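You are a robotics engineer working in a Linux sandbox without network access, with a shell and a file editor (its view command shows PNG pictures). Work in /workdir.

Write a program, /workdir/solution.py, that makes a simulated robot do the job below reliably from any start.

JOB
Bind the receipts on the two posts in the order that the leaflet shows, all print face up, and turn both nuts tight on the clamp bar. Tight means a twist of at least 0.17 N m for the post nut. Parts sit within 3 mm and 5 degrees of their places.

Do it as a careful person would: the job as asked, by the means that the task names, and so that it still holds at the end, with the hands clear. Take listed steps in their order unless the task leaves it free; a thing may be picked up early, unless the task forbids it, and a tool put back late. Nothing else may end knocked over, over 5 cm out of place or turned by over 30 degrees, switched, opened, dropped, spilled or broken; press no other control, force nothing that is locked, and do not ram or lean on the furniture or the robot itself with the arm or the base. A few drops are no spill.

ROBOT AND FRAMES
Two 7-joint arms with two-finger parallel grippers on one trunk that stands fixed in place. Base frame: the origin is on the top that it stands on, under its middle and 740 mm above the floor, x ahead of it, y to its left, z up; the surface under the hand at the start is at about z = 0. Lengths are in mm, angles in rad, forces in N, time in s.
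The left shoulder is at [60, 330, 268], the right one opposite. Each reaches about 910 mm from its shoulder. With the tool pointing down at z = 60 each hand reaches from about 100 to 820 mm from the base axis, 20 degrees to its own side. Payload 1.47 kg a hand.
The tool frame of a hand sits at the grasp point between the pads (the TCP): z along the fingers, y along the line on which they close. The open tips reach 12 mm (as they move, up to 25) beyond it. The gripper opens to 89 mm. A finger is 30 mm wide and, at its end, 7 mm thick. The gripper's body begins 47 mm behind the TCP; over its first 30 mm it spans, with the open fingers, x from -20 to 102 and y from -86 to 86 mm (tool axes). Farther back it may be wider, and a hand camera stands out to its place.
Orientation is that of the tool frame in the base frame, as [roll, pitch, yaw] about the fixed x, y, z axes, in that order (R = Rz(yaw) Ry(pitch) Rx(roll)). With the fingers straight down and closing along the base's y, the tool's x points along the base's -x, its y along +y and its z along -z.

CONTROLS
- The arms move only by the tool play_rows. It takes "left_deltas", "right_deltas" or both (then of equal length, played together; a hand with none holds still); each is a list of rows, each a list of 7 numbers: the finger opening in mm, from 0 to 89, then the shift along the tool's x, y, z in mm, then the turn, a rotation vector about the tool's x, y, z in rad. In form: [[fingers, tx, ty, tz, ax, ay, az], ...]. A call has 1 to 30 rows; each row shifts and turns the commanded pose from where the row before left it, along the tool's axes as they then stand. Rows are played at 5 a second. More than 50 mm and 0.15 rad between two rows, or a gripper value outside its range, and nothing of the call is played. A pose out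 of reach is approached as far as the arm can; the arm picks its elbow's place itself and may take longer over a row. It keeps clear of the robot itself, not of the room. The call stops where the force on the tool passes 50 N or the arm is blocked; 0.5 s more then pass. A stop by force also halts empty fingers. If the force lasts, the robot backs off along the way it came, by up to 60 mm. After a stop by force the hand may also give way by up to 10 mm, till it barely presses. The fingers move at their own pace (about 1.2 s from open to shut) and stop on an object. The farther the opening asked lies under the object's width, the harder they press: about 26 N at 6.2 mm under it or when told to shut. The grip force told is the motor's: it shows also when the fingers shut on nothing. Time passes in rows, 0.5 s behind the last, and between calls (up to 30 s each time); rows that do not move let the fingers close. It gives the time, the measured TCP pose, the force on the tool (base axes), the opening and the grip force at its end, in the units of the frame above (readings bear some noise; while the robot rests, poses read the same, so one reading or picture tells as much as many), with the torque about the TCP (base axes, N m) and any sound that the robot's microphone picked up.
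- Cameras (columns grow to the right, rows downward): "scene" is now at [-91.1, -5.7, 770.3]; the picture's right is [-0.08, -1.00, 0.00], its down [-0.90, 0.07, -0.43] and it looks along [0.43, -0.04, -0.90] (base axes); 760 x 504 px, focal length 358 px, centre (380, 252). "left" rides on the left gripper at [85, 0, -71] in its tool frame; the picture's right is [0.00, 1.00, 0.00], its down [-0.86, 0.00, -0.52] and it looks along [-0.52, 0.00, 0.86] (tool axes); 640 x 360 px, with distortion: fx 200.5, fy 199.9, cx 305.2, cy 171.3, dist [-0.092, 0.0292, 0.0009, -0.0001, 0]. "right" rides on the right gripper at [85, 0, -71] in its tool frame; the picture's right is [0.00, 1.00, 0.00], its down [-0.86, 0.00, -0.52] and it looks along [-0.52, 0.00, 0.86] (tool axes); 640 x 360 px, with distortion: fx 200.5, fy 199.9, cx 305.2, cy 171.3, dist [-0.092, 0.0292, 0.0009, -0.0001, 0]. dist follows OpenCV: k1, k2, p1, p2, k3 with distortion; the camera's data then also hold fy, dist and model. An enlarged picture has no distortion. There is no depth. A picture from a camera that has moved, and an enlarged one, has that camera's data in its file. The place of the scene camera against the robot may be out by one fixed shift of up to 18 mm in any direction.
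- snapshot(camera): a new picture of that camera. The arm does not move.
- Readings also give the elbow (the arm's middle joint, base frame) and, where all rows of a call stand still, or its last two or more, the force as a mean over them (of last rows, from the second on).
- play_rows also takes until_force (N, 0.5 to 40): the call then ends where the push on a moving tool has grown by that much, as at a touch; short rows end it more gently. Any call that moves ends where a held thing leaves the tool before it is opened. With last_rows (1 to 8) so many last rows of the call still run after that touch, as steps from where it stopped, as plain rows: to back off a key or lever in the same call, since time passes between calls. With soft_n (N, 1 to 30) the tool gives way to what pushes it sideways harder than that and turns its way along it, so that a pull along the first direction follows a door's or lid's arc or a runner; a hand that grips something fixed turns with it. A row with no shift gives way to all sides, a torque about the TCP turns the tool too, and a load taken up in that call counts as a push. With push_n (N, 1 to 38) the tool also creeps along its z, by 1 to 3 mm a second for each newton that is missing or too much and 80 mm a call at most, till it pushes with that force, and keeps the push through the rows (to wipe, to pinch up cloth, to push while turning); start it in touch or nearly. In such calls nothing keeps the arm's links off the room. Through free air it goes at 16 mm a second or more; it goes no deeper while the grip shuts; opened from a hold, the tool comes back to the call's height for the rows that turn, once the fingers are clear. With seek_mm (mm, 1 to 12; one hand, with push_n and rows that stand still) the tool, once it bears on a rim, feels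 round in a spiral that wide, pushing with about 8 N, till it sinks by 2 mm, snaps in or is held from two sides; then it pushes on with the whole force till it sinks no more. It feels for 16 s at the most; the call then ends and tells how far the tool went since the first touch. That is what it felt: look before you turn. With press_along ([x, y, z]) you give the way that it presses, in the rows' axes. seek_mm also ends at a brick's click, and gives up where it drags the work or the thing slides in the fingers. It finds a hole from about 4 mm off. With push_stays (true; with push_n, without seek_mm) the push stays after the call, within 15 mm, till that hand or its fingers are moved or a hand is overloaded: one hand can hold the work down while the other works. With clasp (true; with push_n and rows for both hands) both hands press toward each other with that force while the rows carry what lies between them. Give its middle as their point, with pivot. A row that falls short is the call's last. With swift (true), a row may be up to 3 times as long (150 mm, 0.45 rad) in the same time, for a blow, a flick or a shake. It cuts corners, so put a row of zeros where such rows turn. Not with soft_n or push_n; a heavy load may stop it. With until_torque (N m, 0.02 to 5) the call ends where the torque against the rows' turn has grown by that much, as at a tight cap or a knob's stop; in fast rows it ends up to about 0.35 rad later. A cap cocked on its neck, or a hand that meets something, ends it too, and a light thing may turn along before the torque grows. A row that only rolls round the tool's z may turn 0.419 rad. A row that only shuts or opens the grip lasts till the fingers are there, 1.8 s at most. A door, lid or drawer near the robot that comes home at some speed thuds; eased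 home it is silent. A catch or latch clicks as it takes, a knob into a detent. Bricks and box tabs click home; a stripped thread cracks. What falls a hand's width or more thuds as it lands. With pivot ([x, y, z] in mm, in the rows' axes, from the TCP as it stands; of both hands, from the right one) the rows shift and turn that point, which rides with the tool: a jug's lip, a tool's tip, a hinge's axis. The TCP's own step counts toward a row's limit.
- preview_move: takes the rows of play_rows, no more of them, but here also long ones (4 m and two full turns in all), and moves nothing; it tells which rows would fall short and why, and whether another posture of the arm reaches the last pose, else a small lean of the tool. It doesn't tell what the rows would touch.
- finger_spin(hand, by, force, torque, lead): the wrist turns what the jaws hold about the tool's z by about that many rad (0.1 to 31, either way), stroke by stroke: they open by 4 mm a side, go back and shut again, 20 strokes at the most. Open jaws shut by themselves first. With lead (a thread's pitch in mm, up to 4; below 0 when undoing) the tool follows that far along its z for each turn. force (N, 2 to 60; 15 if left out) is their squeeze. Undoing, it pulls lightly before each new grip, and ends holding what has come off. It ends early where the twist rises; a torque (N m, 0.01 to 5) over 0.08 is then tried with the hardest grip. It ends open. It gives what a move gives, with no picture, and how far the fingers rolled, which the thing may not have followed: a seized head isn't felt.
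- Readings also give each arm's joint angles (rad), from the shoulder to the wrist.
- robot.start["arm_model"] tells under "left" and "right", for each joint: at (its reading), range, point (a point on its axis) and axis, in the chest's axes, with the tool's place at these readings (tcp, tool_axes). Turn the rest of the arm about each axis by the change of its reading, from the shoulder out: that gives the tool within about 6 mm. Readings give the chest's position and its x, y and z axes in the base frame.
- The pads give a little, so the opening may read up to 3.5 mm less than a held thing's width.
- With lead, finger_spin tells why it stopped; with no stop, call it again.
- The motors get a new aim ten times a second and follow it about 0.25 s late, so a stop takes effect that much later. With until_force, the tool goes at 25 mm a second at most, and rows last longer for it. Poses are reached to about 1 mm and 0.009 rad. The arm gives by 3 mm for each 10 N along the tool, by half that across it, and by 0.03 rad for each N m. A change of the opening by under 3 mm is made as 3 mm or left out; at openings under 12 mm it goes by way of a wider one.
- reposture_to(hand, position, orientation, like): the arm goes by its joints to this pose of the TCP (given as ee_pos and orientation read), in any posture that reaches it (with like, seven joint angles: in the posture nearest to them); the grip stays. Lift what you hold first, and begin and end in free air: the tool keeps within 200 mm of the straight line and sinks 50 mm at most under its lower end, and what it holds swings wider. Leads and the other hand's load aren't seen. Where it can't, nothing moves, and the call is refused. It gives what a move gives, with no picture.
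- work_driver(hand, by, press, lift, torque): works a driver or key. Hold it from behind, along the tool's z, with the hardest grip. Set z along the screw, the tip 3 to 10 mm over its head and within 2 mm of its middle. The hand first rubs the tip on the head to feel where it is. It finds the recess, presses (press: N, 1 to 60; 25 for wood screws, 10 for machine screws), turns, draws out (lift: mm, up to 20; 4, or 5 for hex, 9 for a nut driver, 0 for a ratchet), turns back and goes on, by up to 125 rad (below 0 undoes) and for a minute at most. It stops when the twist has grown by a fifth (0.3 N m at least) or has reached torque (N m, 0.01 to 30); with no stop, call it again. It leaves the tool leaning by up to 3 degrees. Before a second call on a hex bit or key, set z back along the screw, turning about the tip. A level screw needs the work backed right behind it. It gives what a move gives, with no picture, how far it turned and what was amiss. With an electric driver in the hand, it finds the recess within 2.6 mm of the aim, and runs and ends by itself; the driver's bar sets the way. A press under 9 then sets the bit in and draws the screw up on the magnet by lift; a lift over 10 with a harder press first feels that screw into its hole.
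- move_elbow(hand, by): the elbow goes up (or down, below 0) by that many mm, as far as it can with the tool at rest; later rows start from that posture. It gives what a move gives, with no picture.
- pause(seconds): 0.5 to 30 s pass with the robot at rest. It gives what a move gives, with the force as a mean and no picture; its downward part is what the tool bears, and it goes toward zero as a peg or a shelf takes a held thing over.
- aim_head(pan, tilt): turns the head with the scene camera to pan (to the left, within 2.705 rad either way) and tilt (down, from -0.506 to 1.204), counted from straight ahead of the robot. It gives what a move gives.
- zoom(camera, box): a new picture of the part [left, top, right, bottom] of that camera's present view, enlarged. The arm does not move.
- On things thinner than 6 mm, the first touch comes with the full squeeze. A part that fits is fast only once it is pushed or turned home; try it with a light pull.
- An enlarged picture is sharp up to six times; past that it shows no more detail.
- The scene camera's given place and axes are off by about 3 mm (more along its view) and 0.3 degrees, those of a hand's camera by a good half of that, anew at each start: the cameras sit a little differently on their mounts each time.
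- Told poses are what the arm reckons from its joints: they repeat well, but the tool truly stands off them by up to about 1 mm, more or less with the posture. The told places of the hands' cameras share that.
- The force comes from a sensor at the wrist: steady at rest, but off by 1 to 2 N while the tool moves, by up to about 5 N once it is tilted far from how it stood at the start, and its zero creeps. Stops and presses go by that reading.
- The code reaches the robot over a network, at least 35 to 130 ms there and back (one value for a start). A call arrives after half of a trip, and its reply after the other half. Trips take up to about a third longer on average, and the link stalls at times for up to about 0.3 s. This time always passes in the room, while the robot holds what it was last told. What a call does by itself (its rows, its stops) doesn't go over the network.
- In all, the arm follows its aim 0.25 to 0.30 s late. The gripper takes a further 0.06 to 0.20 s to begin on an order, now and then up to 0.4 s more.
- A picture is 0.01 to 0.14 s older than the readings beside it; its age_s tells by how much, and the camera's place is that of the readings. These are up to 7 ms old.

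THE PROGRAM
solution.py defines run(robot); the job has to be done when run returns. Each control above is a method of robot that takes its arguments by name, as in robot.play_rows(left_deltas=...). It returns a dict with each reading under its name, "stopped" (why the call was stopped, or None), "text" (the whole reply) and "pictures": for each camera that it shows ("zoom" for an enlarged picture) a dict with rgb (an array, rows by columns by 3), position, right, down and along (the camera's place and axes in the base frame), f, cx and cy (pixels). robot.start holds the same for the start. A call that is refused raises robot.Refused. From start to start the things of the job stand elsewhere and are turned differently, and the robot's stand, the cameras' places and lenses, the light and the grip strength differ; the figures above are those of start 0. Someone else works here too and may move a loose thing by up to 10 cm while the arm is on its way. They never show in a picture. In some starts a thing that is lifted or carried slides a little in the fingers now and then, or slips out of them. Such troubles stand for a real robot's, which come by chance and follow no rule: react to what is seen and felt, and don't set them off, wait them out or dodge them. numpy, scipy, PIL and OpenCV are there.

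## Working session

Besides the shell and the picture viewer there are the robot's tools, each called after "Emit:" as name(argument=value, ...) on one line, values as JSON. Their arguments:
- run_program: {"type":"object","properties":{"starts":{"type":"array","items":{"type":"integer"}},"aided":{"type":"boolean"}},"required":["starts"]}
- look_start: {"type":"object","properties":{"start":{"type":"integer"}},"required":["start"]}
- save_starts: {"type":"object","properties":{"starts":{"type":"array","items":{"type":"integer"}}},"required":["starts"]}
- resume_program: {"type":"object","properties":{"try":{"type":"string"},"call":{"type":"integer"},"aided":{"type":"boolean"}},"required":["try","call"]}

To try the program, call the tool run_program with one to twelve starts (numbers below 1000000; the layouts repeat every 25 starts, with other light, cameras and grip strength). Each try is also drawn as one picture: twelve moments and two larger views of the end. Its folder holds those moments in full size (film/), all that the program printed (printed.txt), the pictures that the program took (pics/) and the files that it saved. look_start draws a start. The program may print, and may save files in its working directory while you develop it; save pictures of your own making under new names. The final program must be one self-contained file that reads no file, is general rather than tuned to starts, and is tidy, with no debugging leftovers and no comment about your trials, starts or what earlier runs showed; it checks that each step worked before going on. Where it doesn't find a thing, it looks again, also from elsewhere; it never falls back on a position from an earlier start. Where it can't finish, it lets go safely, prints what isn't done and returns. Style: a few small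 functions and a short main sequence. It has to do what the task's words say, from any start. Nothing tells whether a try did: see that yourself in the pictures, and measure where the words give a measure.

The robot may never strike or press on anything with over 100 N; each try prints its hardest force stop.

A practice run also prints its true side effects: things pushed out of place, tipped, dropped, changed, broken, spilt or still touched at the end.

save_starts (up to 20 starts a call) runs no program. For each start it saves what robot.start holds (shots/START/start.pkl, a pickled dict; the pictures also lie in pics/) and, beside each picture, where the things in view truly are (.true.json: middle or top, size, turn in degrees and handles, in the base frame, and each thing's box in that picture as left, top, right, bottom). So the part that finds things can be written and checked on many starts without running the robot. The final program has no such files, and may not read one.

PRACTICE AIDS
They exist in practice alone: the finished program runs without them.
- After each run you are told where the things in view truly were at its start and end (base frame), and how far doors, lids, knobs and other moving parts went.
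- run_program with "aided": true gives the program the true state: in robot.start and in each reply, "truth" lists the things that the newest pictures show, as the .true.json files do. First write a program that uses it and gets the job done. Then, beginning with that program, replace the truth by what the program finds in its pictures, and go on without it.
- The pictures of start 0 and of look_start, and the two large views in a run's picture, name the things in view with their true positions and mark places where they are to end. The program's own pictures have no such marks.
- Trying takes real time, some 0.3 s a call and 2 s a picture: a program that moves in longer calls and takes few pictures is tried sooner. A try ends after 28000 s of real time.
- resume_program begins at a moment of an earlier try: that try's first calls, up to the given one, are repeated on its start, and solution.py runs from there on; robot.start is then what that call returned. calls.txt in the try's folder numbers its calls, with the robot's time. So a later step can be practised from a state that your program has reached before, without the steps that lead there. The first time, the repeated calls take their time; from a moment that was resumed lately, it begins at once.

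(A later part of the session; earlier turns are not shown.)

Emit:
run_program(starts=[350,353,354,355,357,359,360,363,364,367,368,374])

```text
start 350: the program ran to its end; ended at 1283 s after 1016 calls; force stops 0; side effects: none; picture: runs/063_start350/film.png
truly, at the start (base frame, mm): binder back middle [305.0, -68.0, 44.0], turned 91.0 degrees; receipt wad middle [306.0, 291.0, 6.0], turned -82.0 degrees; tab divider middle [309.0, -259.0, 13.0], turned -88.0 degrees; receipt wad middle [133.0, 201.0, 6.0], turned -93.0 degrees; tab divider middle [479.0, -254.0, 13.0], turned -88.0 degrees; receipt wad middle [443.0, 196.0, 6.0], turned -85.0 degrees; tab divider middle [224.0, -261.0, 13.0], turned -88.0 degrees; receipt wad middle [140.0, -77.0, 6.0], turned -158.0 degrees; tab divider middle [394.0, -256.0, 13.0], turned -88.0 degrees; binder cover middle [449.0, -15.0, 11.0], turned -107.0 degrees; clamp bar middle [377.0, 24.0, 5.0], turned -91.0 degrees; post nut middle [40.0, -223.0, 8.0], turned 110.0 degrees; post nut middle [308.0, 115.0, 8.0], turned 137.0 degrees; divider rest middle [352.0, -250.0, 6.0], turned -88.0 degrees; cover rest middle [475.0, -40.0, 6.0], turned -90.0 degrees; leaflet middle [632.0, -50.0, 133.0], turned -92.0 degrees
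truly, at the end (base frame, mm): binder back middle [302.0, -67.0, 44.0], turned 85.0 degrees; receipt wad middle [301.0, -73.0, 15.0], turned 85.0 degrees; tab divider middle [302.0, -66.0, 22.0], turned 85.0 degrees; receipt wad middle [301.0, -73.0, 28.0], turned 85.0 degrees; tab divider middle [302.0, -66.0, 35.0], turned 85.0 degrees; receipt wad middle [301.0, -73.0, 42.0], turned 85.0 degrees; tab divider middle [302.0, -66.0, 48.0], turned 85.0 degrees; receipt wad middle [302.0, -73.0, 55.0], turned 85.0 degrees; tab divider middle [302.0, -66.0, 62.0], turned 85.0 degrees; binder cover middle [302.0, -74.0, 64.0], turned 85.0 degrees; clamp bar middle [286.0, -73.0, 70.0], turned -95.0 degrees; post nut middle [290.0, -32.0, 82.0], turned 74.0 degrees; post nut middle [282.0, -112.0, 82.0], turned -64.0 degrees; ribbon cassette middle [230.0, 480.0, 16.0], turned -90.0 degrees; thumb nut middle [230.0, 395.0, 8.0], turned -90.0 degrees; print head middle [305.0, 455.0, 6.0], turned -90.0 degrees
Setback: the left hand was stopped on its way
Setback: the orange divider is not in the hand as it should be
Setback: the nut had to be put right first
Done: the receipts are bound and both nuts are tight.
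end: robot time 1283, calls 1016, cpu 142

start 353: the program ran to its end; ended at 1471 s after 1054 calls; force stops 0; side effects: none; picture: runs/063_start353/film.png
truly, at the start (base frame, mm): binder back middle [69.0, -188.0, 44.0], turned 94.0 degrees; receipt wad middle [373.0, 245.0, 6.0], turned -61.0 degrees; tab divider middle [279.0, -285.0, 13.0], turned -77.0 degrees; receipt wad middle [78.0, 177.0, 6.0], turned -106.0 degrees; tab divider middle [444.0, -247.0, 13.0], turned -77.0 degrees; receipt wad middle [477.0, 160.0, 6.0], turned -89.0 degrees; tab divider middle [196.0, -305.0, 13.0], turned -77.0 degrees; receipt wad middle [272.0, 105.0, 6.0], turned -158.0 degrees; tab divider middle [362.0, -266.0, 13.0], turned -77.0 degrees; binder cover middle [275.0, -328.0, 15.0], turned 165.0 degrees; clamp bar middle [350.0, 2.0, 5.0], turned 4.0 degrees; post nut middle [262.0, -45.0, 8.0], turned 35.0 degrees; post nut middle [224.0, -127.0, 8.0], turned -94.0 degrees; divider rest middle [319.0, -269.0, 6.0], turned -77.0 degrees; cover rest middle [475.0, -40.0, 6.0], turned -90.0 degrees; leaflet middle [631.0, -22.0, 133.0], turned -89.0 degrees
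truly, at the end (base frame, mm): binder back middle [321.0, -84.0, 44.0], turned 37.0 degrees; receipt wad middle [317.0, -88.0, 15.0], turned 37.0 degrees; tab divider middle [321.0, -84.0, 21.0], turned 37.0 degrees; receipt wad middle [317.0, -88.0, 28.0], turned 37.0 degrees; tab divider middle [322.0, -85.0, 35.0], turned 37.0 degrees; receipt wad middle [317.0, -88.0, 42.0], turned 37.0 degrees; tab divider middle [323.0, -84.0, 48.0], turned 37.0 degrees; receipt wad middle [316.0, -89.0, 55.0], turned 37.0 degrees; tab divider middle [321.0, -84.0, 62.0], turned 37.0 degrees; binder cover middle [317.0, -88.0, 64.0], turned 37.0 degrees; clamp bar middle [307.0, -76.0, 70.0], turned 37.0 degrees; post nut middle [275.0, -100.0, 82.0], turned 119.0 degrees; post nut middle [339.0, -52.0, 82.0], turned 156.0 degrees; ribbon cassette middle [230.0, 480.0, 16.0], turned -90.0 degrees; thumb nut middle [230.0, 395.0, 8.0], turned -90.0 degrees; print head middle [305.0, 455.0, 6.0], turned -90.0 degrees
Setback: no hand reaches the orange divider
Done: the receipts are bound and both nuts are tight.
end: robot time 1470, calls 1054, cpu 168

start 354: the program ran to its end; ended at 1131 s after 863 calls; force stops 0; side effects: none; picture: runs/063_start354/film.png
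truly, at the start (base frame, mm): binder back middle [307.0, -63.0, 44.0], turned -93.0 degrees; receipt wad middle [141.0, 9.0, 6.0], turned 94.0 degrees; tab divider middle [253.0, -237.0, 13.0], turned -87.0 degrees; receipt wad middle [196.0, 177.0, 6.0], turned -56.0 degrees; tab divider middle [423.0, -229.0, 13.0], turned -87.0 degrees; receipt wad middle [478.0, 101.0, 6.0], turned -87.0 degrees; tab divider middle [168.0, -241.0, 13.0], turned -87.0 degrees; receipt wad middle [311.0, 140.0, 6.0], turned -82.0 degrees; tab divider middle [338.0, -233.0, 13.0], turned -87.0 degrees; binder cover middle [403.0, 182.0, 9.0], turned 35.0 degrees; clamp bar middle [417.0, 98.0, 5.0], turned -89.0 degrees; post nut middle [208.0, -100.0, 8.0], turned 20.0 degrees; post nut middle [397.0, -82.0, 8.0], turned -35.0 degrees; rubber band carton middle [532.0, 290.0, 13.0], turned -93.0 degrees; index tab carton middle [598.0, 250.0, 20.0], turned -86.0 degrees; leaflet middle [629.0, -40.0, 133.0], turned -90.0 degrees
truly, at the end (base frame, mm): binder back middle [306.0, -62.0, 44.0], turned -94.0 degrees; receipt wad middle [306.0, -55.0, 15.0], turned -94.0 degrees; tab divider middle [306.0, -62.0, 21.0], turned -94.0 degrees; receipt wad middle [306.0, -56.0, 28.0], turned -94.0 degrees; tab divider middle [306.0, -62.0, 35.0], turned -94.0 degrees; receipt wad middle [306.0, -56.0, 42.0], turned -94.0 degrees; tab divider middle [306.0, -63.0, 48.0], turned -94.0 degrees; receipt wad middle [306.0, -56.0, 55.0], turned -94.0 degrees; tab divider middle [306.0, -62.0, 62.0], turned -94.0 degrees; binder cover middle [306.0, -56.0, 64.0], turned -94.0 degrees; clamp bar middle [321.0, -57.0, 70.0], turned -94.0 degrees; post nut middle [324.0, -17.0, 82.0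], turned 172.0 degrees; post nut middle [319.0, -97.0, 82.0], turned 145.0 degrees; ribbon cassette middle [230.0, 480.0, 16.0], turned -90.0 degrees; print head middle [305.0, 455.0, 6.0], turned -90.0 degrees; printer body middle [330.0, 620.0, 34.0], turned -90.0 degrees
Setback: the right hand was stopped on its way
Done: the receipts are bound and both nuts are tight.
end: robot time 1131, calls 863, cpu 85

start 355: the program ran to its end; ended at 1160 s after 879 calls; force stops 0; side effects: none; picture: runs/063_start355/film.png
truly, at the start (base frame, mm): binder back middle [304.0, -145.0, 44.0], turned -90.0 degrees; receipt wad middle [389.0, 108.0, 6.0], turned -98.0 degrees; tab divider middle [295.0, -347.0, 13.0], turned -95.0 degrees; receipt wad middle [187.0, 27.0, 6.0], turned 91.0 degrees; tab divider middle [465.0, -361.0, 13.0], turned -95.0 degrees; receipt wad middle [475.0, 55.0, 6.0], turned -96.0 degrees; tab divider middle [211.0, -341.0, 13.0], turned -95.0 degrees; receipt wad middle [270.0, 89.0, 6.0], turned -98.0 degrees; tab divider middle [380.0, -354.0, 13.0], turned -95.0 degrees; binder cover middle [464.0, -278.0, 13.0], turned 89.0 degrees; clamp bar middle [377.0, -44.0, 5.0], turned 97.0 degrees; post nut middle [220.0, -164.0, 8.0], turned -135.0 degrees; post nut middle [254.0, -26.0, 8.0], turned -102.0 degrees; leaflet middle [623.0, -155.0, 133.0], turned -90.0 degrees; cover rest middle [475.0, -140.0, 6.0], turned -90.0 degrees; divider rest middle [339.0, -344.0, 6.0], turned -95.0 degrees
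truly, at the end (base frame, mm): binder back middle [303.0, -149.0, 44.0], turned -92.0 degrees; receipt wad middle [303.0, -142.0, 15.0], turned -92.0 degrees; tab divider middle [303.0, -149.0, 21.0], turned -92.0 degrees; receipt wad middle [303.0, -142.0, 28.0], turned -92.0 degrees; tab divider middle [302.0, -150.0, 35.0], turned -92.0 degrees; receipt wad middle [302.0, -143.0, 42.0], turned -92.0 degrees; tab divider middle [303.0, -149.0, 48.0], turned -92.0 degrees; receipt wad middle [303.0, -143.0, 55.0], turned -92.0 degrees; tab divider middle [302.0, -150.0, 62.0], turned -92.0 degrees; binder cover middle [303.0, -143.0, 64.0], turned -92.0 degrees; clamp bar middle [318.0, -144.0, 70.0], turned 88.0 degrees; post nut middle [320.0, -103.0, 82.0], turned -87.0 degrees; post nut middle [317.0, -183.0, 82.0], turned 1.0 degrees; printer body middle [330.0, 520.0, 34.0], turned -90.0 degrees; ribbon cassette middle [230.0, 380.0, 16.0], turned -90.0 degrees; platen roller middle [239.0, 690.0, 19.0], turned -90.0 degrees
Done: the receipts are bound and both nuts are tight.
end: robot time 1160, calls 879, cpu 85

start 357: the program ran to its end; ended at 4372 s after 2510 calls; force stops 0; side effects: none; picture: runs/063_start357/film.png
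truly, at the start (base frame, mm): binder back middle [241.0, -26.0, 44.0], turned 76.0 degrees; receipt wad middle [342.0, 160.0, 6.0], turned -88.0 degrees; tab divider middle [255.0, -270.0, 13.0], turned -86.0 degrees; receipt wad middle [114.0, 186.0, 6.0], turned 17.0 degrees; tab divider middle [424.0, -257.0, 13.0], turned -86.0 degrees; receipt wad middle [427.0, 160.0, 6.0], turned -89.0 degrees; tab divider middle [170.0, -277.0, 13.0], turned -86.0 degrees; receipt wad middle [256.0, 201.0, 6.0], turned -79.0 degrees; tab divider middle [340.0, -264.0, 13.0], turned -86.0 degrees; binder cover middle [387.0, 194.0, 14.0], turned 109.0 degrees; clamp bar middle [327.0, -58.0, 5.0], turned -97.0 degrees; post nut middle [-21.0, -98.0, 8.0], turned -76.0 degrees; post nut middle [419.0, -148.0, 8.0], turned 36.0 degrees; leaflet middle [575.0, -52.0, 133.0], turned -90.0 degrees; cover rest middle [425.0, -40.0, 6.0], turned -90.0 degrees; divider rest middle [297.0, -260.0, 6.0], turned -86.0 degrees
truly, at the end (base frame, mm): binder back middle [233.0, -23.0, 44.0], turned 74.0 degrees; receipt wad middle [230.0, -29.0, 15.0], turned 74.0 degrees; tab divider middle [232.0, -23.0, 22.0], turned 74.0 degrees; receipt wad middle [231.0, -29.0, 29.0], turned 74.0 degrees; tab divider middle [234.0, -21.0, 35.0], turned 74.0 degrees; receipt wad middle [232.0, -29.0, 42.0], turned 74.0 degrees; tab divider middle [234.0, -22.0, 49.0], turned 74.0 degrees; receipt wad middle [232.0, -29.0, 56.0], turned 74.0 degrees; tab divider middle [234.0, -22.0, 62.0], turned 74.0 degrees; binder cover middle [232.0, -29.0, 65.0], turned 74.0 degrees; clamp bar middle [217.0, -24.0, 71.0], turned -106.0 degrees; post nut middle [205.0, -63.0, 83.0], turned 33.0 degrees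; post nut middle [428.0, -141.0, 11.0], turned 96.0 degrees; ribbon cassette middle [180.0, 480.0, 16.0], turned -90.0 degrees; print head middle [255.0, 455.0, 6.0], turned -90.0 degrees; printer body middle [280.0, 620.0, 34.0], turned -90.0 degrees
Setback: the right hand was stopped on its way
Setback: the right hand was stopped on its way
Setback: the purple divider had to be put right first
Setback: the purple divider had to be put right first
Setback: the right hand was stopped on its way
Setback: the left hand was stopped on its way
Setback: the purple divider slipped out
Setback: the right hand was stopped on its way
Setback: the purple divider is not in the hand as it should be
Setback: the purple divider had to be put right first
Setback: no hand reaches the nut
Setback: the nut is not to be seen
Setback: the nut is not to be seen
Setback: the nut is not to be seen
Setback: the nut is not to be seen
Setback: the nut is not to be seen
Setback: the nut is not to be seen
Setback: the nut is not to be seen
Setback: the nut is not to be seen
Setback: the nut is not to be seen
Setback: the nut is not to be seen
Setback: the nut is not to be seen
Setback: the nut is not to be seen
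Not done: the nut is not to be seen. Still to do: nut, the last tightening.
end: robot time 4372, calls 2510, cpu 2287

start 359: the program ran to its end; ended at 1395 s after 982 calls; force stops 0; side effects: none; picture: runs/063_start359/film.png
truly, at the start (base frame, mm): binder back middle [290.0, -52.0, 44.0], turned -91.0 degrees; receipt wad middle [387.0, 183.0, 6.0], turned 84.0 degrees; tab divider middle [276.0, -278.0, 13.0], turned -87.0 degrees; receipt wad middle [167.0, 142.0, 6.0], turned 95.0 degrees; tab divider middle [446.0, -270.0, 13.0], turned -87.0 degrees; receipt wad middle [477.0, 160.0, 6.0], turned -89.0 degrees; tab divider middle [191.0, -282.0, 13.0], turned -87.0 degrees; receipt wad middle [272.0, 228.0, 6.0], turned 112.0 degrees; tab divider middle [361.0, -274.0, 13.0], turned -87.0 degrees; binder cover middle [277.0, 236.0, 14.0], turned 61.0 degrees; clamp bar middle [451.0, 60.0, 5.0], turned -8.0 degrees; post nut middle [283.0, 69.0, 8.0], turned -39.0 degrees; post nut middle [157.0, -131.0, 8.0], turned -55.0 degrees; divider rest middle [319.0, -269.0, 6.0], turned -87.0 degrees; leaflet middle [629.0, -40.0, 133.0], turned -90.0 degrees; cover rest middle [475.0, -40.0, 6.0], turned -90.0 degrees
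truly, at the end (base frame, mm): binder back middle [279.0, -47.0, 44.0], turned -85.0 degrees; receipt wad middle [278.0, -40.0, 15.0], turned -85.0 degrees; tab divider middle [278.0, -47.0, 22.0], turned -85.0 degrees; receipt wad middle [278.0, -40.0, 28.0], turned -85.0 degrees; tab divider middle [278.0, -47.0, 35.0], turned -85.0 degrees; receipt wad middle [278.0, -40.0, 42.0], turned -85.0 degrees; tab divider middle [279.0, -48.0, 48.0], turned -85.0 degrees; receipt wad middle [278.0, -41.0, 55.0], turned -85.0 degrees; tab divider middle [278.0, -48.0, 62.0], turned -85.0 degrees; binder cover middle [278.0, -41.0, 64.0], turned -85.0 degrees; clamp bar middle [293.0, -40.0, 70.0], turned 94.0 degrees; post nut middle [290.0, 0.0, 82.0], turned -10.0 degrees; post nut middle [297.0, -79.0, 82.0], turned -7.0 degrees; ribbon cassette middle [230.0, 480.0, 16.0], turned -90.0 degrees; thumb nut middle [230.0, 395.0, 8.0], turned -90.0 degrees; print head middle [305.0, 455.0, 6.0], turned -90.0 degrees
Setback: the right hand was stopped on its way
Setback: the right hand was stopped on its way
Done: the receipts are bound and both nuts are tight.
end: robot time 1395, calls 982, cpu 137

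start 360: the program ran to its end; ended at 2112 s after 1350 calls; force stops 0; side effects: none; picture: runs/063_start360/film.png
truly, at the start (base frame, mm): binder back middle [259.0, -60.0, 44.0], turned 65.0 degrees; receipt wad middle [391.0, 166.0, 6.0], turned -91.0 degrees; tab divider middle [306.0, -267.0, 13.0], turned -91.0 degrees; receipt wad middle [161.0, 155.0, 6.0], turned -132.0 degrees; tab divider middle [476.0, -270.0, 13.0], turned -91.0 degrees; receipt wad middle [464.0, 161.0, 6.0], turned -91.0 degrees; tab divider middle [221.0, -265.0, 13.0], turned -91.0 degrees; receipt wad middle [280.0, 207.0, 6.0], turned -88.0 degrees; tab divider middle [391.0, -268.0, 13.0], turned -91.0 degrees; binder cover middle [432.0, -26.0, 12.0], turned 45.0 degrees; clamp bar middle [423.0, -44.0, 5.0], turned 87.0 degrees; post nut middle [103.0, -218.0, 8.0], turned -116.0 degrees; post nut middle [110.0, -45.0, 8.0], turned 36.0 degrees; cover rest middle [475.0, -40.0, 6.0], turned -90.0 degrees; leaflet middle [625.0, -36.0, 133.0], turned -91.0 degrees; divider rest middle [349.0, -260.0, 6.0], turned -91.0 degrees
truly, at the end (base frame, mm): binder back middle [254.0, -55.0, 44.0], turned 66.0 degrees; receipt wad middle [252.0, -60.0, 15.0], turned 66.0 degrees; tab divider middle [255.0, -53.0, 22.0], turned 66.0 degrees; receipt wad middle [252.0, -60.0, 28.0], turned 66.0 degrees; tab divider middle [255.0, -53.0, 35.0], turned 66.0 degrees; receipt wad middle [252.0, -60.0, 42.0], turned 66.0 degrees; tab divider middle [255.0, -55.0, 49.0], turned 66.0 degrees; receipt wad middle [252.0, -60.0, 56.0], turned 66.0 degrees; tab divider middle [277.0, -63.0, 63.0], turned 70.0 degrees; binder cover middle [252.0, -60.0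, 64.0], turned 67.0 degrees; clamp bar middle [237.0, -55.0, 70.0], turned 67.0 degrees; post nut middle [254.0, -17.0, 83.0], turned 75.0 degrees; post nut middle [221.0, -91.0, 82.0], turned -154.0 degrees; ribbon cassette middle [230.0, 480.0, 16.0], turned -90.0 degrees; thumb nut middle [230.0, 395.0, 8.0], turned -90.0 degrees; print head middle [305.0, 455.0, 6.0], turned -90.0 degrees
Setback: the purple divider is not in the hand as it should be
Setback: no hand reaches the fingertip
Setback: the clamp bar does not lie in its seat
Setback: the nut had to be put right first
Setback: the nut slipped out
Setback: no hand reaches the nut
Setback: the nut had to be put right first
Setback: the nut had to be put right first
Setback: the nut had to be put right first
Setback: the nut had to be put right first
Setback: something is in the way beside the binder
Setback: something is in the way beside the binder
Setback: something is in the way beside the binder
Setback: something is in the way beside the binder
Setback: something is in the way beside the binder
Setback: something is in the way beside the binder
Setback: something is in the way beside the binder
Setback: something is in the way beside the binder
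Setback: something is in the way beside the binder
Setback: something is in the way beside the binder
Setback: something is in the way beside the binder
Setback: something is in the way beside the binder
Not done: something is in the way beside the binder. Still to do: the last tightening.
end: robot time 2112, calls 1350, cpu 493

start 363: the program ran to its end; ended at 1226 s after 857 calls; force stops 0; side effects: none; picture: runs/063_start363/film.png
truly, at the start (base frame, mm): binder back middle [306.0, 44.0, 44.0], turned 84.0 degrees; receipt wad middle [351.0, 216.0, 6.0], turned -91.0 degrees; tab divider middle [253.0, -237.0, 13.0], turned -85.0 degrees; receipt wad middle [7.0, 147.0, 6.0], turned 15.0 degrees; tab divider middle [422.0, -223.0, 13.0], turned -85.0 degrees; receipt wad middle [425.0, 191.0, 6.0], turned -89.0 degrees; tab divider middle [168.0, -244.0, 13.0], turned -85.0 degrees; receipt wad middle [189.0, 221.0, 6.0], turned -121.0 degrees; tab divider middle [338.0, -230.0, 13.0], turned -85.0 degrees; binder cover middle [203.0, -202.0, 15.0], turned -79.0 degrees; clamp bar middle [63.0, -123.0, 5.0], turned -139.0 degrees; post nut middle [98.0, 1.0, 8.0], turned -113.0 degrees; post nut middle [218.0, 60.0, 8.0], turned 13.0 degrees; divider rest middle [295.0, -227.0, 6.0], turned -85.0 degrees; leaflet middle [581.0, -4.0, 133.0], turned -91.0 degrees; cover rest middle [425.0, 10.0, 6.0], turned -90.0 degrees
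truly, at the end (base frame, mm): binder back middle [301.0, 40.0, 44.0], turned 84.0 degrees; receipt wad middle [300.0, 34.0, 15.0], turned 84.0 degrees; tab divider middle [301.0, 41.0, 22.0], turned 84.0 degrees; receipt wad middle [300.0, 34.0, 28.0], turned 84.0 degrees; tab divider middle [301.0, 41.0, 35.0], turned 84.0 degrees; receipt wad middle [300.0, 34.0, 42.0], turned 84.0 degrees; tab divider middle [301.0, 41.0, 48.0], turned 84.0 degrees; receipt wad middle [300.0, 34.0, 55.0], turned 84.0 degrees; tab divider middle [301.0, 41.0, 62.0], turned 84.0 degrees; binder cover middle [300.0, 34.0, 64.0], turned 84.0 degrees; clamp bar middle [285.0, 36.0, 70.0], turned -95.0 degrees; post nut middle [289.0, 76.0, 82.0], turned 2.0 degrees; post nut middle [280.0, -4.0, 82.0], turned -123.0 degrees; ribbon cassette middle [180.0, 530.0, 16.0], turned -90.0 degrees; print head middle [255.0, 505.0, 6.0], turned -90.0 degrees; thumb nut middle [180.0, 445.0, 8.0], turned -90.0 degrees
Done: the receipts are bound and both nuts are tight.
end: robot time 1226, calls 857, cpu 78

start 364: the program ran to its end; ended at 1320 s after 1015 calls; force stops 0; side effects: none; picture: runs/063_start364/film.png
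truly, at the start (base frame, mm): binder back middle [234.0, -293.0, 44.0], turned 168.0 degrees; receipt wad middle [384.0, -5.0, 6.0], turned 94.0 degrees; tab divider middle [289.0, -472.0, 13.0], turned -105.0 degrees; receipt wad middle [239.0, 0.0, 6.0], turned -91.0 degrees; tab divider middle [454.0, -516.0, 13.0], turned -105.0 degrees; receipt wad middle [474.0, -54.0, 6.0], turned -95.0 degrees; tab divider middle [207.0, -450.0, 13.0], turned -105.0 degrees; receipt wad middle [1.0, -139.0, 6.0], turned -72.0 degrees; tab divider middle [372.0, -494.0, 13.0], turned -105.0 degrees; binder cover middle [262.0, 2.0, 14.0], turned 47.0 degrees; clamp bar middle [378.0, -185.0, 5.0], turned -114.0 degrees; post nut middle [353.0, -315.0, 8.0], turned -2.0 degrees; post nut middle [263.0, -203.0, 8.0], turned -30.0 degrees; divider rest middle [333.0, -477.0, 6.0], turned -105.0 degrees; rubber band carton middle [532.0, 90.0, 13.0], turned -93.0 degrees; index tab carton middle [598.0, 50.0, 20.0], turned -86.0 degrees
truly, at the end (base frame, mm): binder back middle [375.0, 129.0, 44.0], turned -6.0 degrees; receipt wad middle [369.0, 130.0, 15.0], turned -6.0 degrees; tab divider middle [376.0, 129.0, 22.0], turned -6.0 degrees; receipt wad middle [369.0, 129.0, 28.0], turned -6.0 degrees; tab divider middle [376.0, 128.0, 35.0], turned -6.0 degrees; receipt wad middle [369.0, 130.0, 42.0], turned -6.0 degrees; tab divider middle [376.0, 129.0, 48.0], turned -6.0 degrees; receipt wad middle [369.0, 130.0, 55.0], turned -6.0 degrees; tab divider middle [377.0, 128.0, 62.0], turned -6.0 degrees; binder cover middle [369.0, 129.0, 64.0], turned -6.0 degrees; clamp bar middle [371.0, 145.0, 70.0], turned 173.0 degrees; post nut middle [411.0, 141.0, 82.0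], turned 176.0 degrees; post nut middle [331.0, 150.0, 82.0], turned 161.0 degrees; platen roller middle [240.0, 590.0, 19.0], turned -90.0 degrees; roller rest middle [240.0, 590.0, 11.0], turned -90.0 degrees; printer body middle [330.0, 420.0, 34.0], turned -90.0 degrees
Setback: the right hand was stopped on its way
Setback: the right hand was stopped on its way
Done: the receipts are bound and both nuts are tight.
end: robot time 1320, calls 1015, cpu 99

start 367: the program ran to its end; ended at 1412 s after 1073 calls; force stops 0; side effects: none; picture: runs/063_start367/film.png
truly, at the start (base frame, mm): binder back middle [194.0, -17.0, 44.0], turned -34.0 degrees; receipt wad middle [344.0, 231.0, 6.0], turned -93.0 degrees; tab divider middle [251.0, -185.0, 13.0], turned -92.0 degrees; receipt wad middle [204.0, 135.0, 6.0], turned 175.0 degrees; tab divider middle [421.0, -190.0, 13.0], turned -92.0 degrees; receipt wad middle [423.0, 200.0, 6.0], turned -95.0 degrees; tab divider middle [166.0, -182.0, 13.0], turned -92.0 degrees; receipt wad middle [235.0, 281.0, 6.0], turned 122.0 degrees; tab divider middle [336.0, -188.0, 13.0], turned -92.0 degrees; binder cover middle [379.0, -184.0, 15.0], turned -109.0 degrees; clamp bar middle [374.0, 101.0, 5.0], turned 174.0 degrees; post nut middle [197.0, -304.0, 8.0], turned -111.0 degrees; post nut middle [21.0, 111.0, 8.0], turned -25.0 degrees; leaflet middle [579.0, 27.0, 133.0], turned -88.0 degrees; cover rest middle [425.0, 10.0, 6.0], turned -90.0 degrees; divider rest middle [294.0, -179.0, 6.0], turned -92.0 degrees
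truly, at the end (base frame, mm): binder back middle [193.0, -12.0, 44.0], turned -40.0 degrees; receipt wad middle [189.0, -9.0, 15.0], turned -41.0 degrees; tab divider middle [193.0, -13.0, 21.0], turned -41.0 degrees; receipt wad middle [189.0, -8.0, 28.0], turned -41.0 degrees; tab divider middle [194.0, -13.0, 35.0], turned -41.0 degrees; receipt wad middle [188.0, -8.0, 42.0], turned -41.0 degrees; tab divider middle [194.0, -13.0, 48.0], turned -41.0 degrees; receipt wad middle [189.0, -8.0, 55.0], turned -40.0 degrees; tab divider middle [194.0, -13.0, 62.0], turned -40.0 degrees; binder cover middle [188.0, -8.0, 64.0], turned -40.0 degrees; clamp bar middle [198.0, 4.0, 70.0], turned 140.0 degrees; post nut middle [168.0, 30.0, 82.0], turned -16.0 degrees; post nut middle [229.0, -22.0, 82.0], turned 137.0 degrees; print head middle [255.0, 505.0, 6.0], turned -90.0 degrees; roll hood middle [365.0, 490.0, 25.0], turned -90.0 degrees; printer body middle [280.0, 670.0, 34.0], turned -90.0 degrees
Setback: the yellow wad slipped out
Setback: the blue wad slipped out
Setback: the cover slipped out
Setback: the nut had to be put right first
Done: the receipts are bound and both nuts are tight.
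end: robot time 1412, calls 1073, cpu 121

start 368: the program ran to its end; ended at 1169 s after 879 calls; force stops 0; side effects: none; picture: runs/063_start368/film.png
truly, at the start (base frame, mm): binder back middle [325.0, -52.0, 44.0], turned 138.0 degrees; receipt wad middle [329.0, 87.0, 6.0], turned -4.0 degrees; tab divider middle [270.0, -238.0, 13.0], turned -91.0 degrees; receipt wad middle [177.0, 202.0, 6.0], turned 52.0 degrees; tab divider middle [440.0, -242.0, 13.0], turned -92.0 degrees; receipt wad middle [460.0, 102.0, 6.0], turned -80.0 degrees; tab divider middle [185.0, -236.0, 13.0], turned -91.0 degrees; receipt wad middle [319.0, 236.0, 6.0], turned 64.0 degrees; tab divider middle [355.0, -240.0, 13.0], turned -91.0 degrees; binder cover middle [480.0, -325.0, 11.0], turned 96.0 degrees; clamp bar middle [130.0, -3.0, 5.0], turned 72.0 degrees; post nut middle [196.0, 52.0, 8.0], turned 162.0 degrees; post nut middle [486.0, -135.0, 8.0], turned 10.0 degrees; cover rest middle [475.0, -40.0, 6.0], turned -90.0 degrees; leaflet middle [629.0, -28.0, 133.0], turned -89.0 degrees; divider rest middle [313.0, -232.0, 6.0], turned -91.0 degrees
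truly, at the end (base frame, mm): binder back middle [326.0, -54.0, 44.0], turned 132.0 degrees; receipt wad middle [330.0, -59.0, 15.0], turned 133.0 degrees; tab divider middle [325.0, -53.0, 21.0], turned 132.0 degrees; receipt wad middle [331.0, -59.0, 28.0], turned 133.0 degrees; tab divider middle [325.0, -53.0, 35.0], turned 133.0 degrees; receipt wad middle [330.0, -60.0, 42.0], turned 133.0 degrees; tab divider middle [325.0, -53.0, 48.0], turned 133.0 degrees; receipt wad middle [330.0, -58.0, 55.0], turned 133.0 degrees; tab divider middle [325.0, -54.0, 62.0], turned 133.0 degrees; binder cover middle [330.0, -59.0, 64.0], turned 133.0 degrees; clamp bar middle [319.0, -69.0, 70.0], turned -47.0 degrees; post nut middle [291.0, -40.0, 82.0], turned -44.0 degrees; post nut middle [345.0, -99.0, 82.0], turned 81.0 degrees; ribbon cassette middle [230.0, 480.0, 16.0], turned -90.0 degrees; thumb nut middle [230.0, 395.0, 8.0], turned -90.0 degrees; print head middle [305.0, 455.0, 6.0], turned -90.0 degrees
Setback: the right hand was stopped on its way
Done: the receipts are bound and both nuts are tight.
end: robot time 1169, calls 879, cpu 83

start 374: the program ran to its end; ended at 1306 s after 956 calls; force stops 0; side effects: none; picture: runs/063_start374/film.png
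truly, at the start (base frame, mm): binder back middle [334.0, -267.0, 44.0], turned 0.0 degrees; receipt wad middle [382.0, -25.0, 6.0], turned -93.0 degrees; tab divider middle [267.0, -475.0, 13.0], turned -93.0 degrees; receipt wad middle [227.0, -72.0, 6.0], turned -104.0 degrees; tab divider middle [437.0, -484.0, 13.0], turned -93.0 degrees; receipt wad middle [483.0, -85.0, 6.0], turned -95.0 degrees; tab divider middle [182.0, -471.0, 13.0], turned -93.0 degrees; receipt wad middle [96.0, -169.0, 6.0], turned 147.0 degrees; tab divider middle [352.0, -480.0, 13.0], turned -93.0 degrees; binder cover middle [376.0, -453.0, 15.0], turned -139.0 degrees; clamp bar middle [395.0, -372.0, 9.0], turned -176.0 degrees; post nut middle [317.0, -160.0, 8.0], turned 167.0 degrees; post nut middle [378.0, -150.0, 8.0], turned 33.0 degrees; rubber band carton middle [532.0, 90.0, 13.0], turned -93.0 degrees; index tab carton middle [598.0, 50.0, 20.0], turned -86.0 degrees; cover rest middle [475.0, -240.0, 6.0], turned -90.0 degrees
truly, at the end (base frame, mm): binder back middle [337.0, -264.0, 44.0], turned -8.0 degrees; receipt wad middle [332.0, -263.0, 15.0], turned -8.0 degrees; tab divider middle [339.0, -265.0, 22.0], turned -8.0 degrees; receipt wad middle [332.0, -263.0, 28.0], turned -8.0 degrees; tab divider middle [338.0, -264.0, 35.0], turned -8.0 degrees; receipt wad middle [331.0, -263.0, 42.0], turned -8.0 degrees; tab divider middle [339.0, -265.0, 48.0], turned -7.0 degrees; receipt wad middle [332.0, -263.0, 55.0], turned -8.0 degrees; tab divider middle [339.0, -265.0, 62.0], turned -8.0 degrees; binder cover middle [331.0, -264.0, 64.0], turned -8.0 degrees; clamp bar middle [333.0, -248.0, 70.0], turned 172.0 degrees; post nut middle [373.0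, -254.0, 82.0], turned -54.0 degrees; post nut middle [294.0, -243.0, 82.0], turned 178.0 degrees; platen roller middle [240.0, 590.0, 19.0], turned -90.0 degrees; roller rest middle [240.0, 590.0, 11.0], turned -90.0 degrees; divider rest middle [310.0, -471.0, 6.0], turned -93.0 degrees
Setback: the right hand cannot get there with what it holds
Setback: the clamp bar had to be put right first
Done: the receipts are bound and both nuts are tight.
end: robot time 1306, calls 956, cpu 97
```

```bash
cd /workdir; n=$(grep -n "take purple" runs/063_start360/notes.txt | head -1 | cut -d: -f1); sed -n "$((n-1)),$((n+75))p" runs/063_start360/notes.txt | cut -c1-200
```

```text
 491 #383 examine purple divider flat 1.00 [390.3 -260.8 14.2 y-91.0 t0.1] [] 109
 502 #388 take purple divider [390.3 -260.8 30.2 y89.0 t0.1] short 0 [-0.03 -0.33  0.03] tips 8.19 width 54.70
 512 #394 in hand [1. 1.] [0.3 -0.3 -0.5 y0.2 t0.5] 110
 512 #395 examine blue wad flat 0.99 [250.0 -60.1 61.5 y65.6 t0.1] [] 111
 512 #396 posts [0.81 0.96] 0.81 [252.4 -55.0 9.2 y66.0 t0.0] 112
 512 #397 pinpoint binder back [0.18 0.11 0.  ] 0.72 113
 512 #398 pinpoint binder back [ 0.67 -0.03  0.  ] 0.74 114
 512 #398 pinpointed binder back 0.9939 [0.1 -0.7 0.8 y-0.1 t0.0]
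 514 #399   ! right [249.0 -61.3 119.3 y-113.7 t0.7] w 46.10 F [-0.4, 0.3, -0.9] stopped in row 5 (right hand): the held thing left the tool; the commanded pose is now the []
 514 #400 in hand [0.21 0.36] [-1.6 1.7 -2.4 y-3.9 t6.7] 115
Setback: the purple divider is not in the hand as it should be
 523 #405 survey blue wad 116
 523 #406 examine blue wad flat 0.77 [252.2 -49.4 57.5 y-114.7 t2.7] [] 117
 528 #409 examine blue wad flat 0.83 [251.9 -60.6 61.4 y-114.3 t0.0] [] 118
 528 #410 posts [1.   0.85] 0.85 [254.0 -54.9 10.3 y65.9 t0.0] 119
 531 #413 examine purple divider flat 0.73 [254.4 -61.5 57.7 y-116.7 t5.0] [] 120
 531 #414 posts [1.   0.92] 0.92 [254.0 -55.4 10.1 y65.8 t0.0] 121
 531 #415 lies at purple divider [0.48] [0.6 -0.1 -0.5 y-0.2 t0.0] 122
 531 #416 examine purple divider flat 0.75 [254.6 -61.6 57.5 y-116.6 t4.9] [] 123
 531 #416 on posts purple divider [0.6 -3.2 -6.6 y-2.4 t4.9]
 537 #419 survey purple divider 124
 537 #420 examine purple divider flat 0.74 [255.9 -51.9 71.1 y67.5 t34.2] [] 125
 552 #423 examine purple divider face down 0.78 [258.3 -63.2 54.3 y-104.3 t56.0] [] 126
 566 #426 spots [348.0 136.0 1.5 y112.5 t0.0] [306.0 193.0 1.5 y135.0 t0.0] [417.0 148.0 1.5 y67.5 t0.0] [375.0 205.0 1.5 y112.5 t0.0] [279.0 259.0 1.5 y22.5 t0.0]
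 566 #428 choose left [  0. -45.   1.] 1.36
 571 #430 examine purple divider face down 0.50 None ['0.95 [254.1 -63.0 77.9 y67.4 t33.7]'] 128
 581 #433 survey purple divider 129
 581 #434 examine purple divider flat 0.83 [255.9 -51.9 71.1 y67.4 t34.2] [] 130
 581 #435 examine purple divider flat 0.80 [256.0 -51.9 70.9 y67.5 t34.2] [] 131
 581 #436 examine purple divider face down 0.90 [269.6 -32.7 26.3 y68.6 t65.3] [] 132
 581 #437 examine purple divider face down 0.76 [268.1 -55.0 10.6 y-116.1 t65.3] [] 133
 620 #440 examine purple divider face down 0.86 [262.9 -60.6 47.6 y60.2 t56.6] [] 134
 634 #443 spots [348.0 136.0 1.5 y112.5 t0.0] [306.0 193.0 1.5 y135.0 t0.0] [417.0 148.0 1.5 y67.5 t0.0] [375.0 205.0 1.5 y112.5 t0.0] [279.0 259.0 1.5 y22.5 t0.0]
 634 #445 choose right [  0.   -45.     0.85] 2.97
 638 #447 examine purple divider face down 0.50 None ['0.88 [253.4 -61.9 78.0 y67.5 t34.1]'] 136
 651 #453 examine purple divider face down 0.84 [266.7 -62.0 42.9 y-120.7 t56.3] [] 137
 666 #456 spots [348.0 136.0 1.5 y112.5 t0.0] [306.0 193.0 1.5 y135.0 t0.0] [417.0 148.0 1.5 y67.5 t0.0] [375.0 205.0 1.5 y112.5 t0.0] [279.0 259.0 1.5 y22.5 t0.0]
 666 #457 spots [348.0 136.0 1.5 y112.5 t0.0] [306.0 193.0 1.5 y135.0 t0.0] [417.0 148.0 1.5 y67.5 t0.0] [375.0 205.0 1.5 y112.5 t0.0] [279.0 259.0 1.5 y22.5 t0.0]
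Setback: no hand reaches the fingertip
 666 #458 survey blue wad 140
 666 #459 examine blue wad flat 0.77 [254.1 -49.1 53.8 y65.2 t1.6] [] 141
 672 #462 examine blue wad flat 0.61 [245.8 -58.1 62.1 y-115.1 t0.0] [] 142
 672 #463 posts [1.   0.71] 0.71 [254.0 -55.2 10.2 y66.0 t0.0] 143
 675 #466 examine purple divider flat 0.69 [249.6 -59.5 67.0 y63.0 t7.2] [] 144
 675 #467 posts [1.   0.46] 0.50 [254.0 -55.2 10.2 y66.0 t0.0] 145
 675 #468 lies at purple divider [0.48] [0.3 -0.4 -0.4 y-0.4 t0.0] 146
 675 #469 examine purple divider flat 0.70 [249.9 -59.8 66.3 y-116.9 t6.8] [] 147
 675 #469 on posts purple divider [0.2 1.8 2.2 y-3.0 t6.9]
 682 #472 survey cover 148
 682 #473 examine cover flat 1.00 [207.0 78.8 -4.8 y44.4 t0.0] [] 149
 682 #475 choose left [3.14 0.   0.25] 0.89
 689 #477 examine cover flat 0.94 [204.6 67.2 3.7 y44.6 t0.0] [] 150
 699 #482 take cover [208.4 70.9 25.4 y-135.4 t14.3] short 0 [-0.06 -0.87 -0.88] tips 1.38 width 56.80
 704 #488 in hand [0.98 1.   1.  ] [-0.1 -0.9 -0.7 y-0.6 t1.0] 151
 704 #489 examine purple divider flat 0.72 [247.9 -56.9 66.2 y63.4 t6.8] [] 152
 704 #490 posts [1.   0.83] 0.83 [254.2 -55.1 9.3 y66.0 t0.0] 153
 704 #491 pinpoint binder back [ 0.11 -1.99  0.  ] 0.34 154
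 707 #493 in hand [1.   0.63 0.98] [0.1 0.1 0.1 y0.1 t0.2] 155
 707 #494 pinpoint cover [0.04 0.11 0.  ] 0.68 156
 707 #495 pinpoint cover [0.67 0.04 0.  ] 0.61 157
 707 #495 pinpointed cover 0.9922 [-0.1 -0.1 0.9 y-0.0 t0.0]
 713 #500 sink [0.68 0.31 0.86 0.66 0.51]
 713 #500 engage: left -0.17
 713 #501 in hand [0.88 0.6  1.  ] [0.0 0.1 -1.0 y-0.0 t1.2] 158
 717 #505 sink [0.29 0.41 0.52 0.8 ]
 717 #505 lower: left 0.13
 722 #510 examine cover flat 0.99 [252.3 -60.5 66.0 y65.8 t0.1] [] 159
 722 #511 posts [1.   0.83] 0.83 [254.1 -55.0 9.6 y65.9 t0.1] 160
 722 #512 lies at cover [0.97] [0.2 -0.5 -0.4 y-0.2 t0.1] 161
 728 #515 survey clamp bar 162
 728 #516 examine clamp bar flat 1.00 [426.1 -33.3 0.2 y86.9 t0.0] [] 163
 728 #518 choose right [0 0 0] 1.28
 734 #520 examine clamp bar flat 1.00 [422.6 -44.0 9.2 y87.3 t0.0] [] 164
 745 #525 take clamp bar [422.6 -44.0 27.3 y87.3 t0.0] short 0 [-0.02 -0.06  0.14] tips 2.05 width 18.00
 750 #531 in hand [0.94 1.  ] [-0.2 0.2 -0.1 y-0.1 t1.9] 165
 750 #532 examine cover flat 0.94 [251.0 -60.6 65.8 y66.0 t0.1] [] 166
 750 #533 posts [0.56 0.96] 0.56 [252.6 -55.5 9.1 y66.0 t0.0] 167
```

```bash
cd /workdir && n=$(grep -n "no hand reaches the nut" runs/063_start357/notes.txt | head -1 | cut -d: -f1); sed -n "$((n-22)),$((n+62))p" runs/063_start357/notes.txt | cut -c1-170; grep -H -B1 "was stopped on its way" runs/063_*/notes.txt | grep -v Setback | cut -c10-230
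```

```text
1473 #1126 in hand [0.98 1.  ] [-0.7 0.1 0.3 y-0.2 t0.3] 299
1473 #1127 examine cover flat 0.99 [233.0 -25.2 67.2 y73.0 t0.1] [] 300
1473 #1128 posts [0.9 1. ] 0.90 [234.0 -19.6 9.8 y72.8 t0.0] 301
1473 #1129 pinpoint binder back [-0.94  0.6   0.  ] 0.77 302
1473 #1130 pinpoint binder back [-0.03  0.81  0.  ] 0.76 303
1473 #1130 pinpointed binder back 0.9887 [0.1 -0.5 1.5 y0.1 t0.0]
1476 #1132 in hand [0.98 1.  ] [0.2 -0.1 0.2 y-0.1 t0.4] 304
1476 #1133 pinpoint clamp bar [-0.1  -0.03  0.  ] 0.86 305
1476 #1134 pinpoint clamp bar [0.18 0.04 0.  ] 0.70 306
1476 #1134 pinpointed clamp bar 0.9965 [0.3 0.0 0.3 y0.0 t0.0]
1485 #1143 sink [0.37 0.59 0.64 0.41 0.24 0.19 0.35 0.67 0.19]
1485 #1143 lower: left 0.07
1490 #1148 examine cover flat 0.98 [233.1 -26.0 67.0 y-107.3 t0.0] [] 307
1490 #1149 posts [0.84 0.78] 0.78 [234.9 -19.4 8.1 y72.8 t0.0] 308
1490 #1150 lies at clamp bar [1.] [-0.6 0.3 1.0 y-0.1 t0.0] 309
1496 #1153 survey nut 310
1496 #1154 examine nut flat 0.50 None ['0.54 [411.3 -129.1 25.0 y6.9 t0.0]'] 311
1496 #1155 examine nut flat 0.94 [-29.2 -87.8 16.0 y0.5 t0.0] [] 312
1496 #1156 examine nut flat 0.50 None ['0.36 [366.4 473.1 24.9 y-43.5 t0.0]'] 313
1496 #1157 examine nut flat 0.50 None ['0.18 [306.2 -598.0 24.7 y-156.6 t0.0]'] 314
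1496 #1158 examine nut flat 0.50 None ['0.26 [232.9 467.5 25.0 y94.3 t0.0]'] 315
1496 #1205 spots [366.0 94.0 16.0 y0.0 t0.0] [306.0 136.0 16.0 y0.0 t0.0] [237.0 154.0 16.0 y0.0 t0.0] [138.0 112.0 16.0 y0.0 t0.0] [372.0 166.0 16.0 y0.0 t0.0]
Setback: no hand reaches the nut
1496 #1410 survey cover 317
1496 #1411 examine cover flat 0.99 [226.0 -17.2 53.5 y-106.8 t0.0] [] 318
1538 #1414 examine cover flat 0.98 [233.0 -27.3 65.9 y-107.0 t0.0] [] 319
1538 #1415 posts [1.   0.87] 0.87 [233.7 -21.5 9.1 y73.1 t0.0] 320
1540 #1418 examine cover flat 0.96 [232.8 -27.0 66.4 y-107.0 t0.0] [] 321
1540 #1419 posts [1.   0.67] 0.67 [234.4 -21.6 8.2 y73.1 t0.0] 322
1540 #1420 lies at nut [0.16 0.27] [-0.1 0.8 0.0 y0.0 t0.0] 323
1540 #1421 examine nut flat 0.50 None ['0.16 [204.4 -63.3 93.9 y73.0 t0.0]'] 324
1546 #1424 survey nut 325
1546 #1425 examine nut flat 0.50 None ['0.59 [423.4 -133.6 5.3 y96.5 t0.0]'] 326
1546 #1426 examine nut flat 0.91 [-28.5 -88.6 7.8 y0.4 t0.0] [] 327
1546 #1427 examine nut flat 0.50 None ['0.36 [358.5 464.4 37.9 y-43.7 t0.0]'] 328
1546 #1428 examine nut flat 0.50 None ['0.21 [298.1 -660.4 39.4 y-166.2 t0.0]'] 329
1546 #1429 examine nut flat 0.50 None ['0.33 [237.0 465.0 19.6 y-17.8 t0.0]'] 330
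1577 #1439 examine nut flat 0.84 [-23.7 -96.6 16.0 y0.4 t0.0] [] 331
1577 #1453 choose right [0.79 0.   0.  ] 0.76
1582 #1455 examine nut flat 0.96 [-23.6 -97.0 16.0 y-0.1 t0.0] [] 332
1593 #1460 take nut [-23.6 -97.0 30.2 y44.9 t0.0] short 0 [-0.08  0.2  -0.16] tips 5.19 width 24.00
1600 #1470 in hand [0.93 1.  ] [1.1 1.1 1.6 y-0.0 t0.3] 333
1600 #1471 examine cover flat 1.00 [232.6 -25.8 65.5 y72.9 t0.0] [] 334
1600 #1472 posts [0.73 0.83] 0.73 [234.7 -19.7 8.9 y72.7 t0.0] 335
1600 #1473 pinpoint binder back [-0.66  1.3   0.  ] 0.83 336
1600 #1474 pinpoint binder back [-4.23  1.79  0.  ] 0.36 337
1603 #1476 in hand [0.91 0.92] [0.1 0.2 0.4 y0.0 t0.2] 338
1603 #1476 pinpoint hidden
1608 #1481   ! right [205.7 -61.0 110.3 y72.8 t0.2] w 23.20 F [-0.5, 1.5, 0.8] stopped in row 2 (right hand): the force on the tool changed by as much as was asked; the  
1608 #1481 sink [0.13 0.22 0.19 0.46 0.38]
1608 #1481 lower: left 1.04
1611 #1482   run [208.2 -58.3 109.7 y-118.0 t0.4] w 23.20 wrist 2.34
1624 #1487   run [205.2 -61.7 102.4 y-106.9 t0.7] w 23.20 wrist 2.21
1637 #1492   run [205.6 -61.0 104.5 y-103.0 t0.1] w 23.20 wrist 2.22
1649 #1497   run [205.6 -61.3 105.0 y-100.7 t0.2] w 23.20 wrist 2.22
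1662 #1502   run [205.8 -60.9 104.0 y-98.9 t0.1] w 23.20 wrist 2.24
1674 #1507   run [205.6 -61.1 105.5 y-97.1 t0.1] w 23.20 wrist 2.26
1686 #1512   run [205.4 -61.5 104.5 y-95.6 t0.2] w 23.20 wrist 2.28
1699 #1517   run [205.4 -61.8 106.3 y-94.3 t0.3] w 23.20 wrist 2.27
1708 #1522   ! right [205.5 -61.3 105.4 y146.2 t0.1] w 23.20 F [0.2, 2.1, 0.0] stopped in row 3 (right hand): the torque grew by the amount asked; the commanded pose is  
1708 #1522   run [205.5 -61.3 105.4 y146.2 t0.1] w 23.20 wrist -1.53
1714 #1527 examine cover flat 0.95 [232.0 -27.3 66.8 y73.5 t0.0] [] 339
1714 #1528 posts [0.84 0.94] 0.84 [233.1 -21.6 9.4 y73.3 t0.0] 340
1714 #1529 lies at nut [0.72 1.  ] [-0.8 0.1 0.1 y-0.1 t0.0] 341
1720 #1532 survey nut 342
1720 #1533 examine nut flat 0.50 None ['0.51 [411.7 -130.5 22.8 y92.3 t0.0]'] 343
1720 #1534 examine nut flat 0.50 None ['0.49 [225.7 -54.1 25.0 y-90.0 t0.0]'] 344
1720 #1535 examine nut flat 0.50 None ['0.37 [366.9 473.5 24.1 y-44.1 t0.0]'] 345
1720 #1536 examine nut flat 0.50 None ['0.18 [306.3 -673.2 24.9 y-156.7 t0.0]'] 346
1720 #1537 examine nut flat 0.50 None ['0.26 [233.8 462.1 26.9 y-15.0 t0.0]'] 347
1720 #1538 survey nut 348
1720 #1539 examine nut flat 0.50 None ['0.52 [411.4 -129.1 25.0 y6.7 t0.0]'] 349
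1720 #1540 examine nut flat 0.50 None ['0.47 [225.8 -60.3 25.0 y87.2 t0.0]'] 350
1720 #1541 examine nut flat 0.50 None ['0.35 [366.4 473.0 25.0 y-43.4 t0.0]'] 351
1720 #1542 examine nut flat 0.50 None ['0.19 [306.3 -673.1 25.0 y-156.9 t0.0]'] 352
1720 #1543 examine nut flat 0.50 None ['0.27 [232.9 467.5 25.0 y94.2 t0.0]'] 353
1739 #1545 survey nut 354
1739 #1546 examine nut flat 0.50 None ['0.34 [430.0 -136.6 21.3 y-11.6 t0.0]'] 355
1739 #1547 examine nut flat 0.50 None ['0.00 [-86.0 -830.0 16.0 y0.0 t0.0]'] 356
1739 #1548 examine nut flat 0.50 None ['0.50 [515.3 -159.6 21.4 y-178.4 t0.0]'] 357
1739 #1549 examine nut flat 0.50 None ['0.00 [-88.0 -76.0 16.0 y0.0 t0.0]'] 358
1739 #1550 examine nut flat 0.50 None ['0.00 [4.0 -76.0 16.0 y0.0 t0.0]'] 359
1745 #1552 survey nut 360
1745 #1553 examine nut flat 0.50 None ['0.51 [428.3 -141.7 25.0 y100.3 t0.0]'] 361
1745 #1554 examine nut flat 0.50 None ['0.36 [135.7 -42.4 25.2 y-122.0 t0.0]'] 362
start350/notes.txt-  82 #58   ! left [321.7 224.8 149.5 y-52.9 t0.2] w 47.70 F [0.4, -0.3, 0.1] stopped in row 5 (left hand): the held thing left the tool; the commanded pose is now the  ['heard: thud']

start354/notes.txt- 132 #101   ! right [219.4 -125.1 150.2 y89.0 t0.5] w 46.10 F [-0.4, 0.4, -0.1] stopped in row 4 (right hand): the held thing left the tool; the commanded pose is now the ['heard: thud']

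start357/notes.txt- 244 #211   ! right [393.7 -159.6 150.0 y12.6 t0.2] w 48.00 F [0.3, 0.1, 0.0] stopped in row 12 (right hand): the held thing left the tool; the commanded pose is now th ['heard: thud']

start357/notes.txt- 579 #485   ! right [143.2 34.1 150.2 y-108.0 t1.0] w 47.20 F [0.0, 0.2, 0.2] stopped in row 19 (right hand): the held thing left the tool; the commanded pose is now th ['heard: thud']

start357/notes.txt- 779 #639   ! right [84.5 -31.3 177.2 y79.4 t11.2] w 88.80 F [0.1, 0.5, 0.3] stopped in row 19 (right hand): the arm was blocked (arm near the robot's body); the comma []

start357/notes.txt- 920 #756   ! left [68.7 49.6 152.9 y102.3 t14.7] w 88.80 F [-1.2, 0.9, -0.6]  ["left hand out of reach, approached as far as the arm can: row 6 (row 6: the arm would meet the robot's body; short by 6.0

start357/notes.txt-1040 #848   ! right [71.2 91.8 149.5 y-50.5 t14.3] w 48.00 F [-0.8, 0.6, 0.3] stopped in row 5 (right hand): the held thing left the tool; the commanded pose is now the []

start359/notes.txt- 532 #450   ! right [186.5 -9.5 149.2 y-89.5 t14.5] w 49.90 F [0.1, 0.4, -0.1] stopped in row 20 (right hand): the held thing left the tool; the commanded pose is now th ['heard: thud']

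start359/notes.txt- 890 #683   ! right [201.1 -55.9 150.1 y59.2 t0.7] w 16.80 F [0.6, 0.5, -0.3] stopped in row 5 (right hand): the held thing left the tool; the commanded pose is now the ['heard: thud']

start364/notes.txt- 312 #235   ! right [396.7 -235.4 150.4 y-50.1 t0.5] w 47.90 F [-0.4, 0.1, -0.3] stopped in row 9 (right hand): the held thing left the tool; the commanded pose is now the ['heard: thud']

start364/notes.txt- 520 #462   ! right [225.1 -26.6 149.6 y3.2 t0.1] w 48.50 F [-0.7, 0.1, -0.2] stopped in row 17 (right hand): the held thing left the tool; the commanded pose is now th ['heard: thud']

start368/notes.txt- 181 #142   ! right [187.3 189.0 152.0 y-132.1 t0.2] w 88.80 F [0.0, -0.1, -0.1]  ['right hand out of reach, approached as far as the arm can: row 2 (row 2: the arm would meet the other arm; short by 12
```

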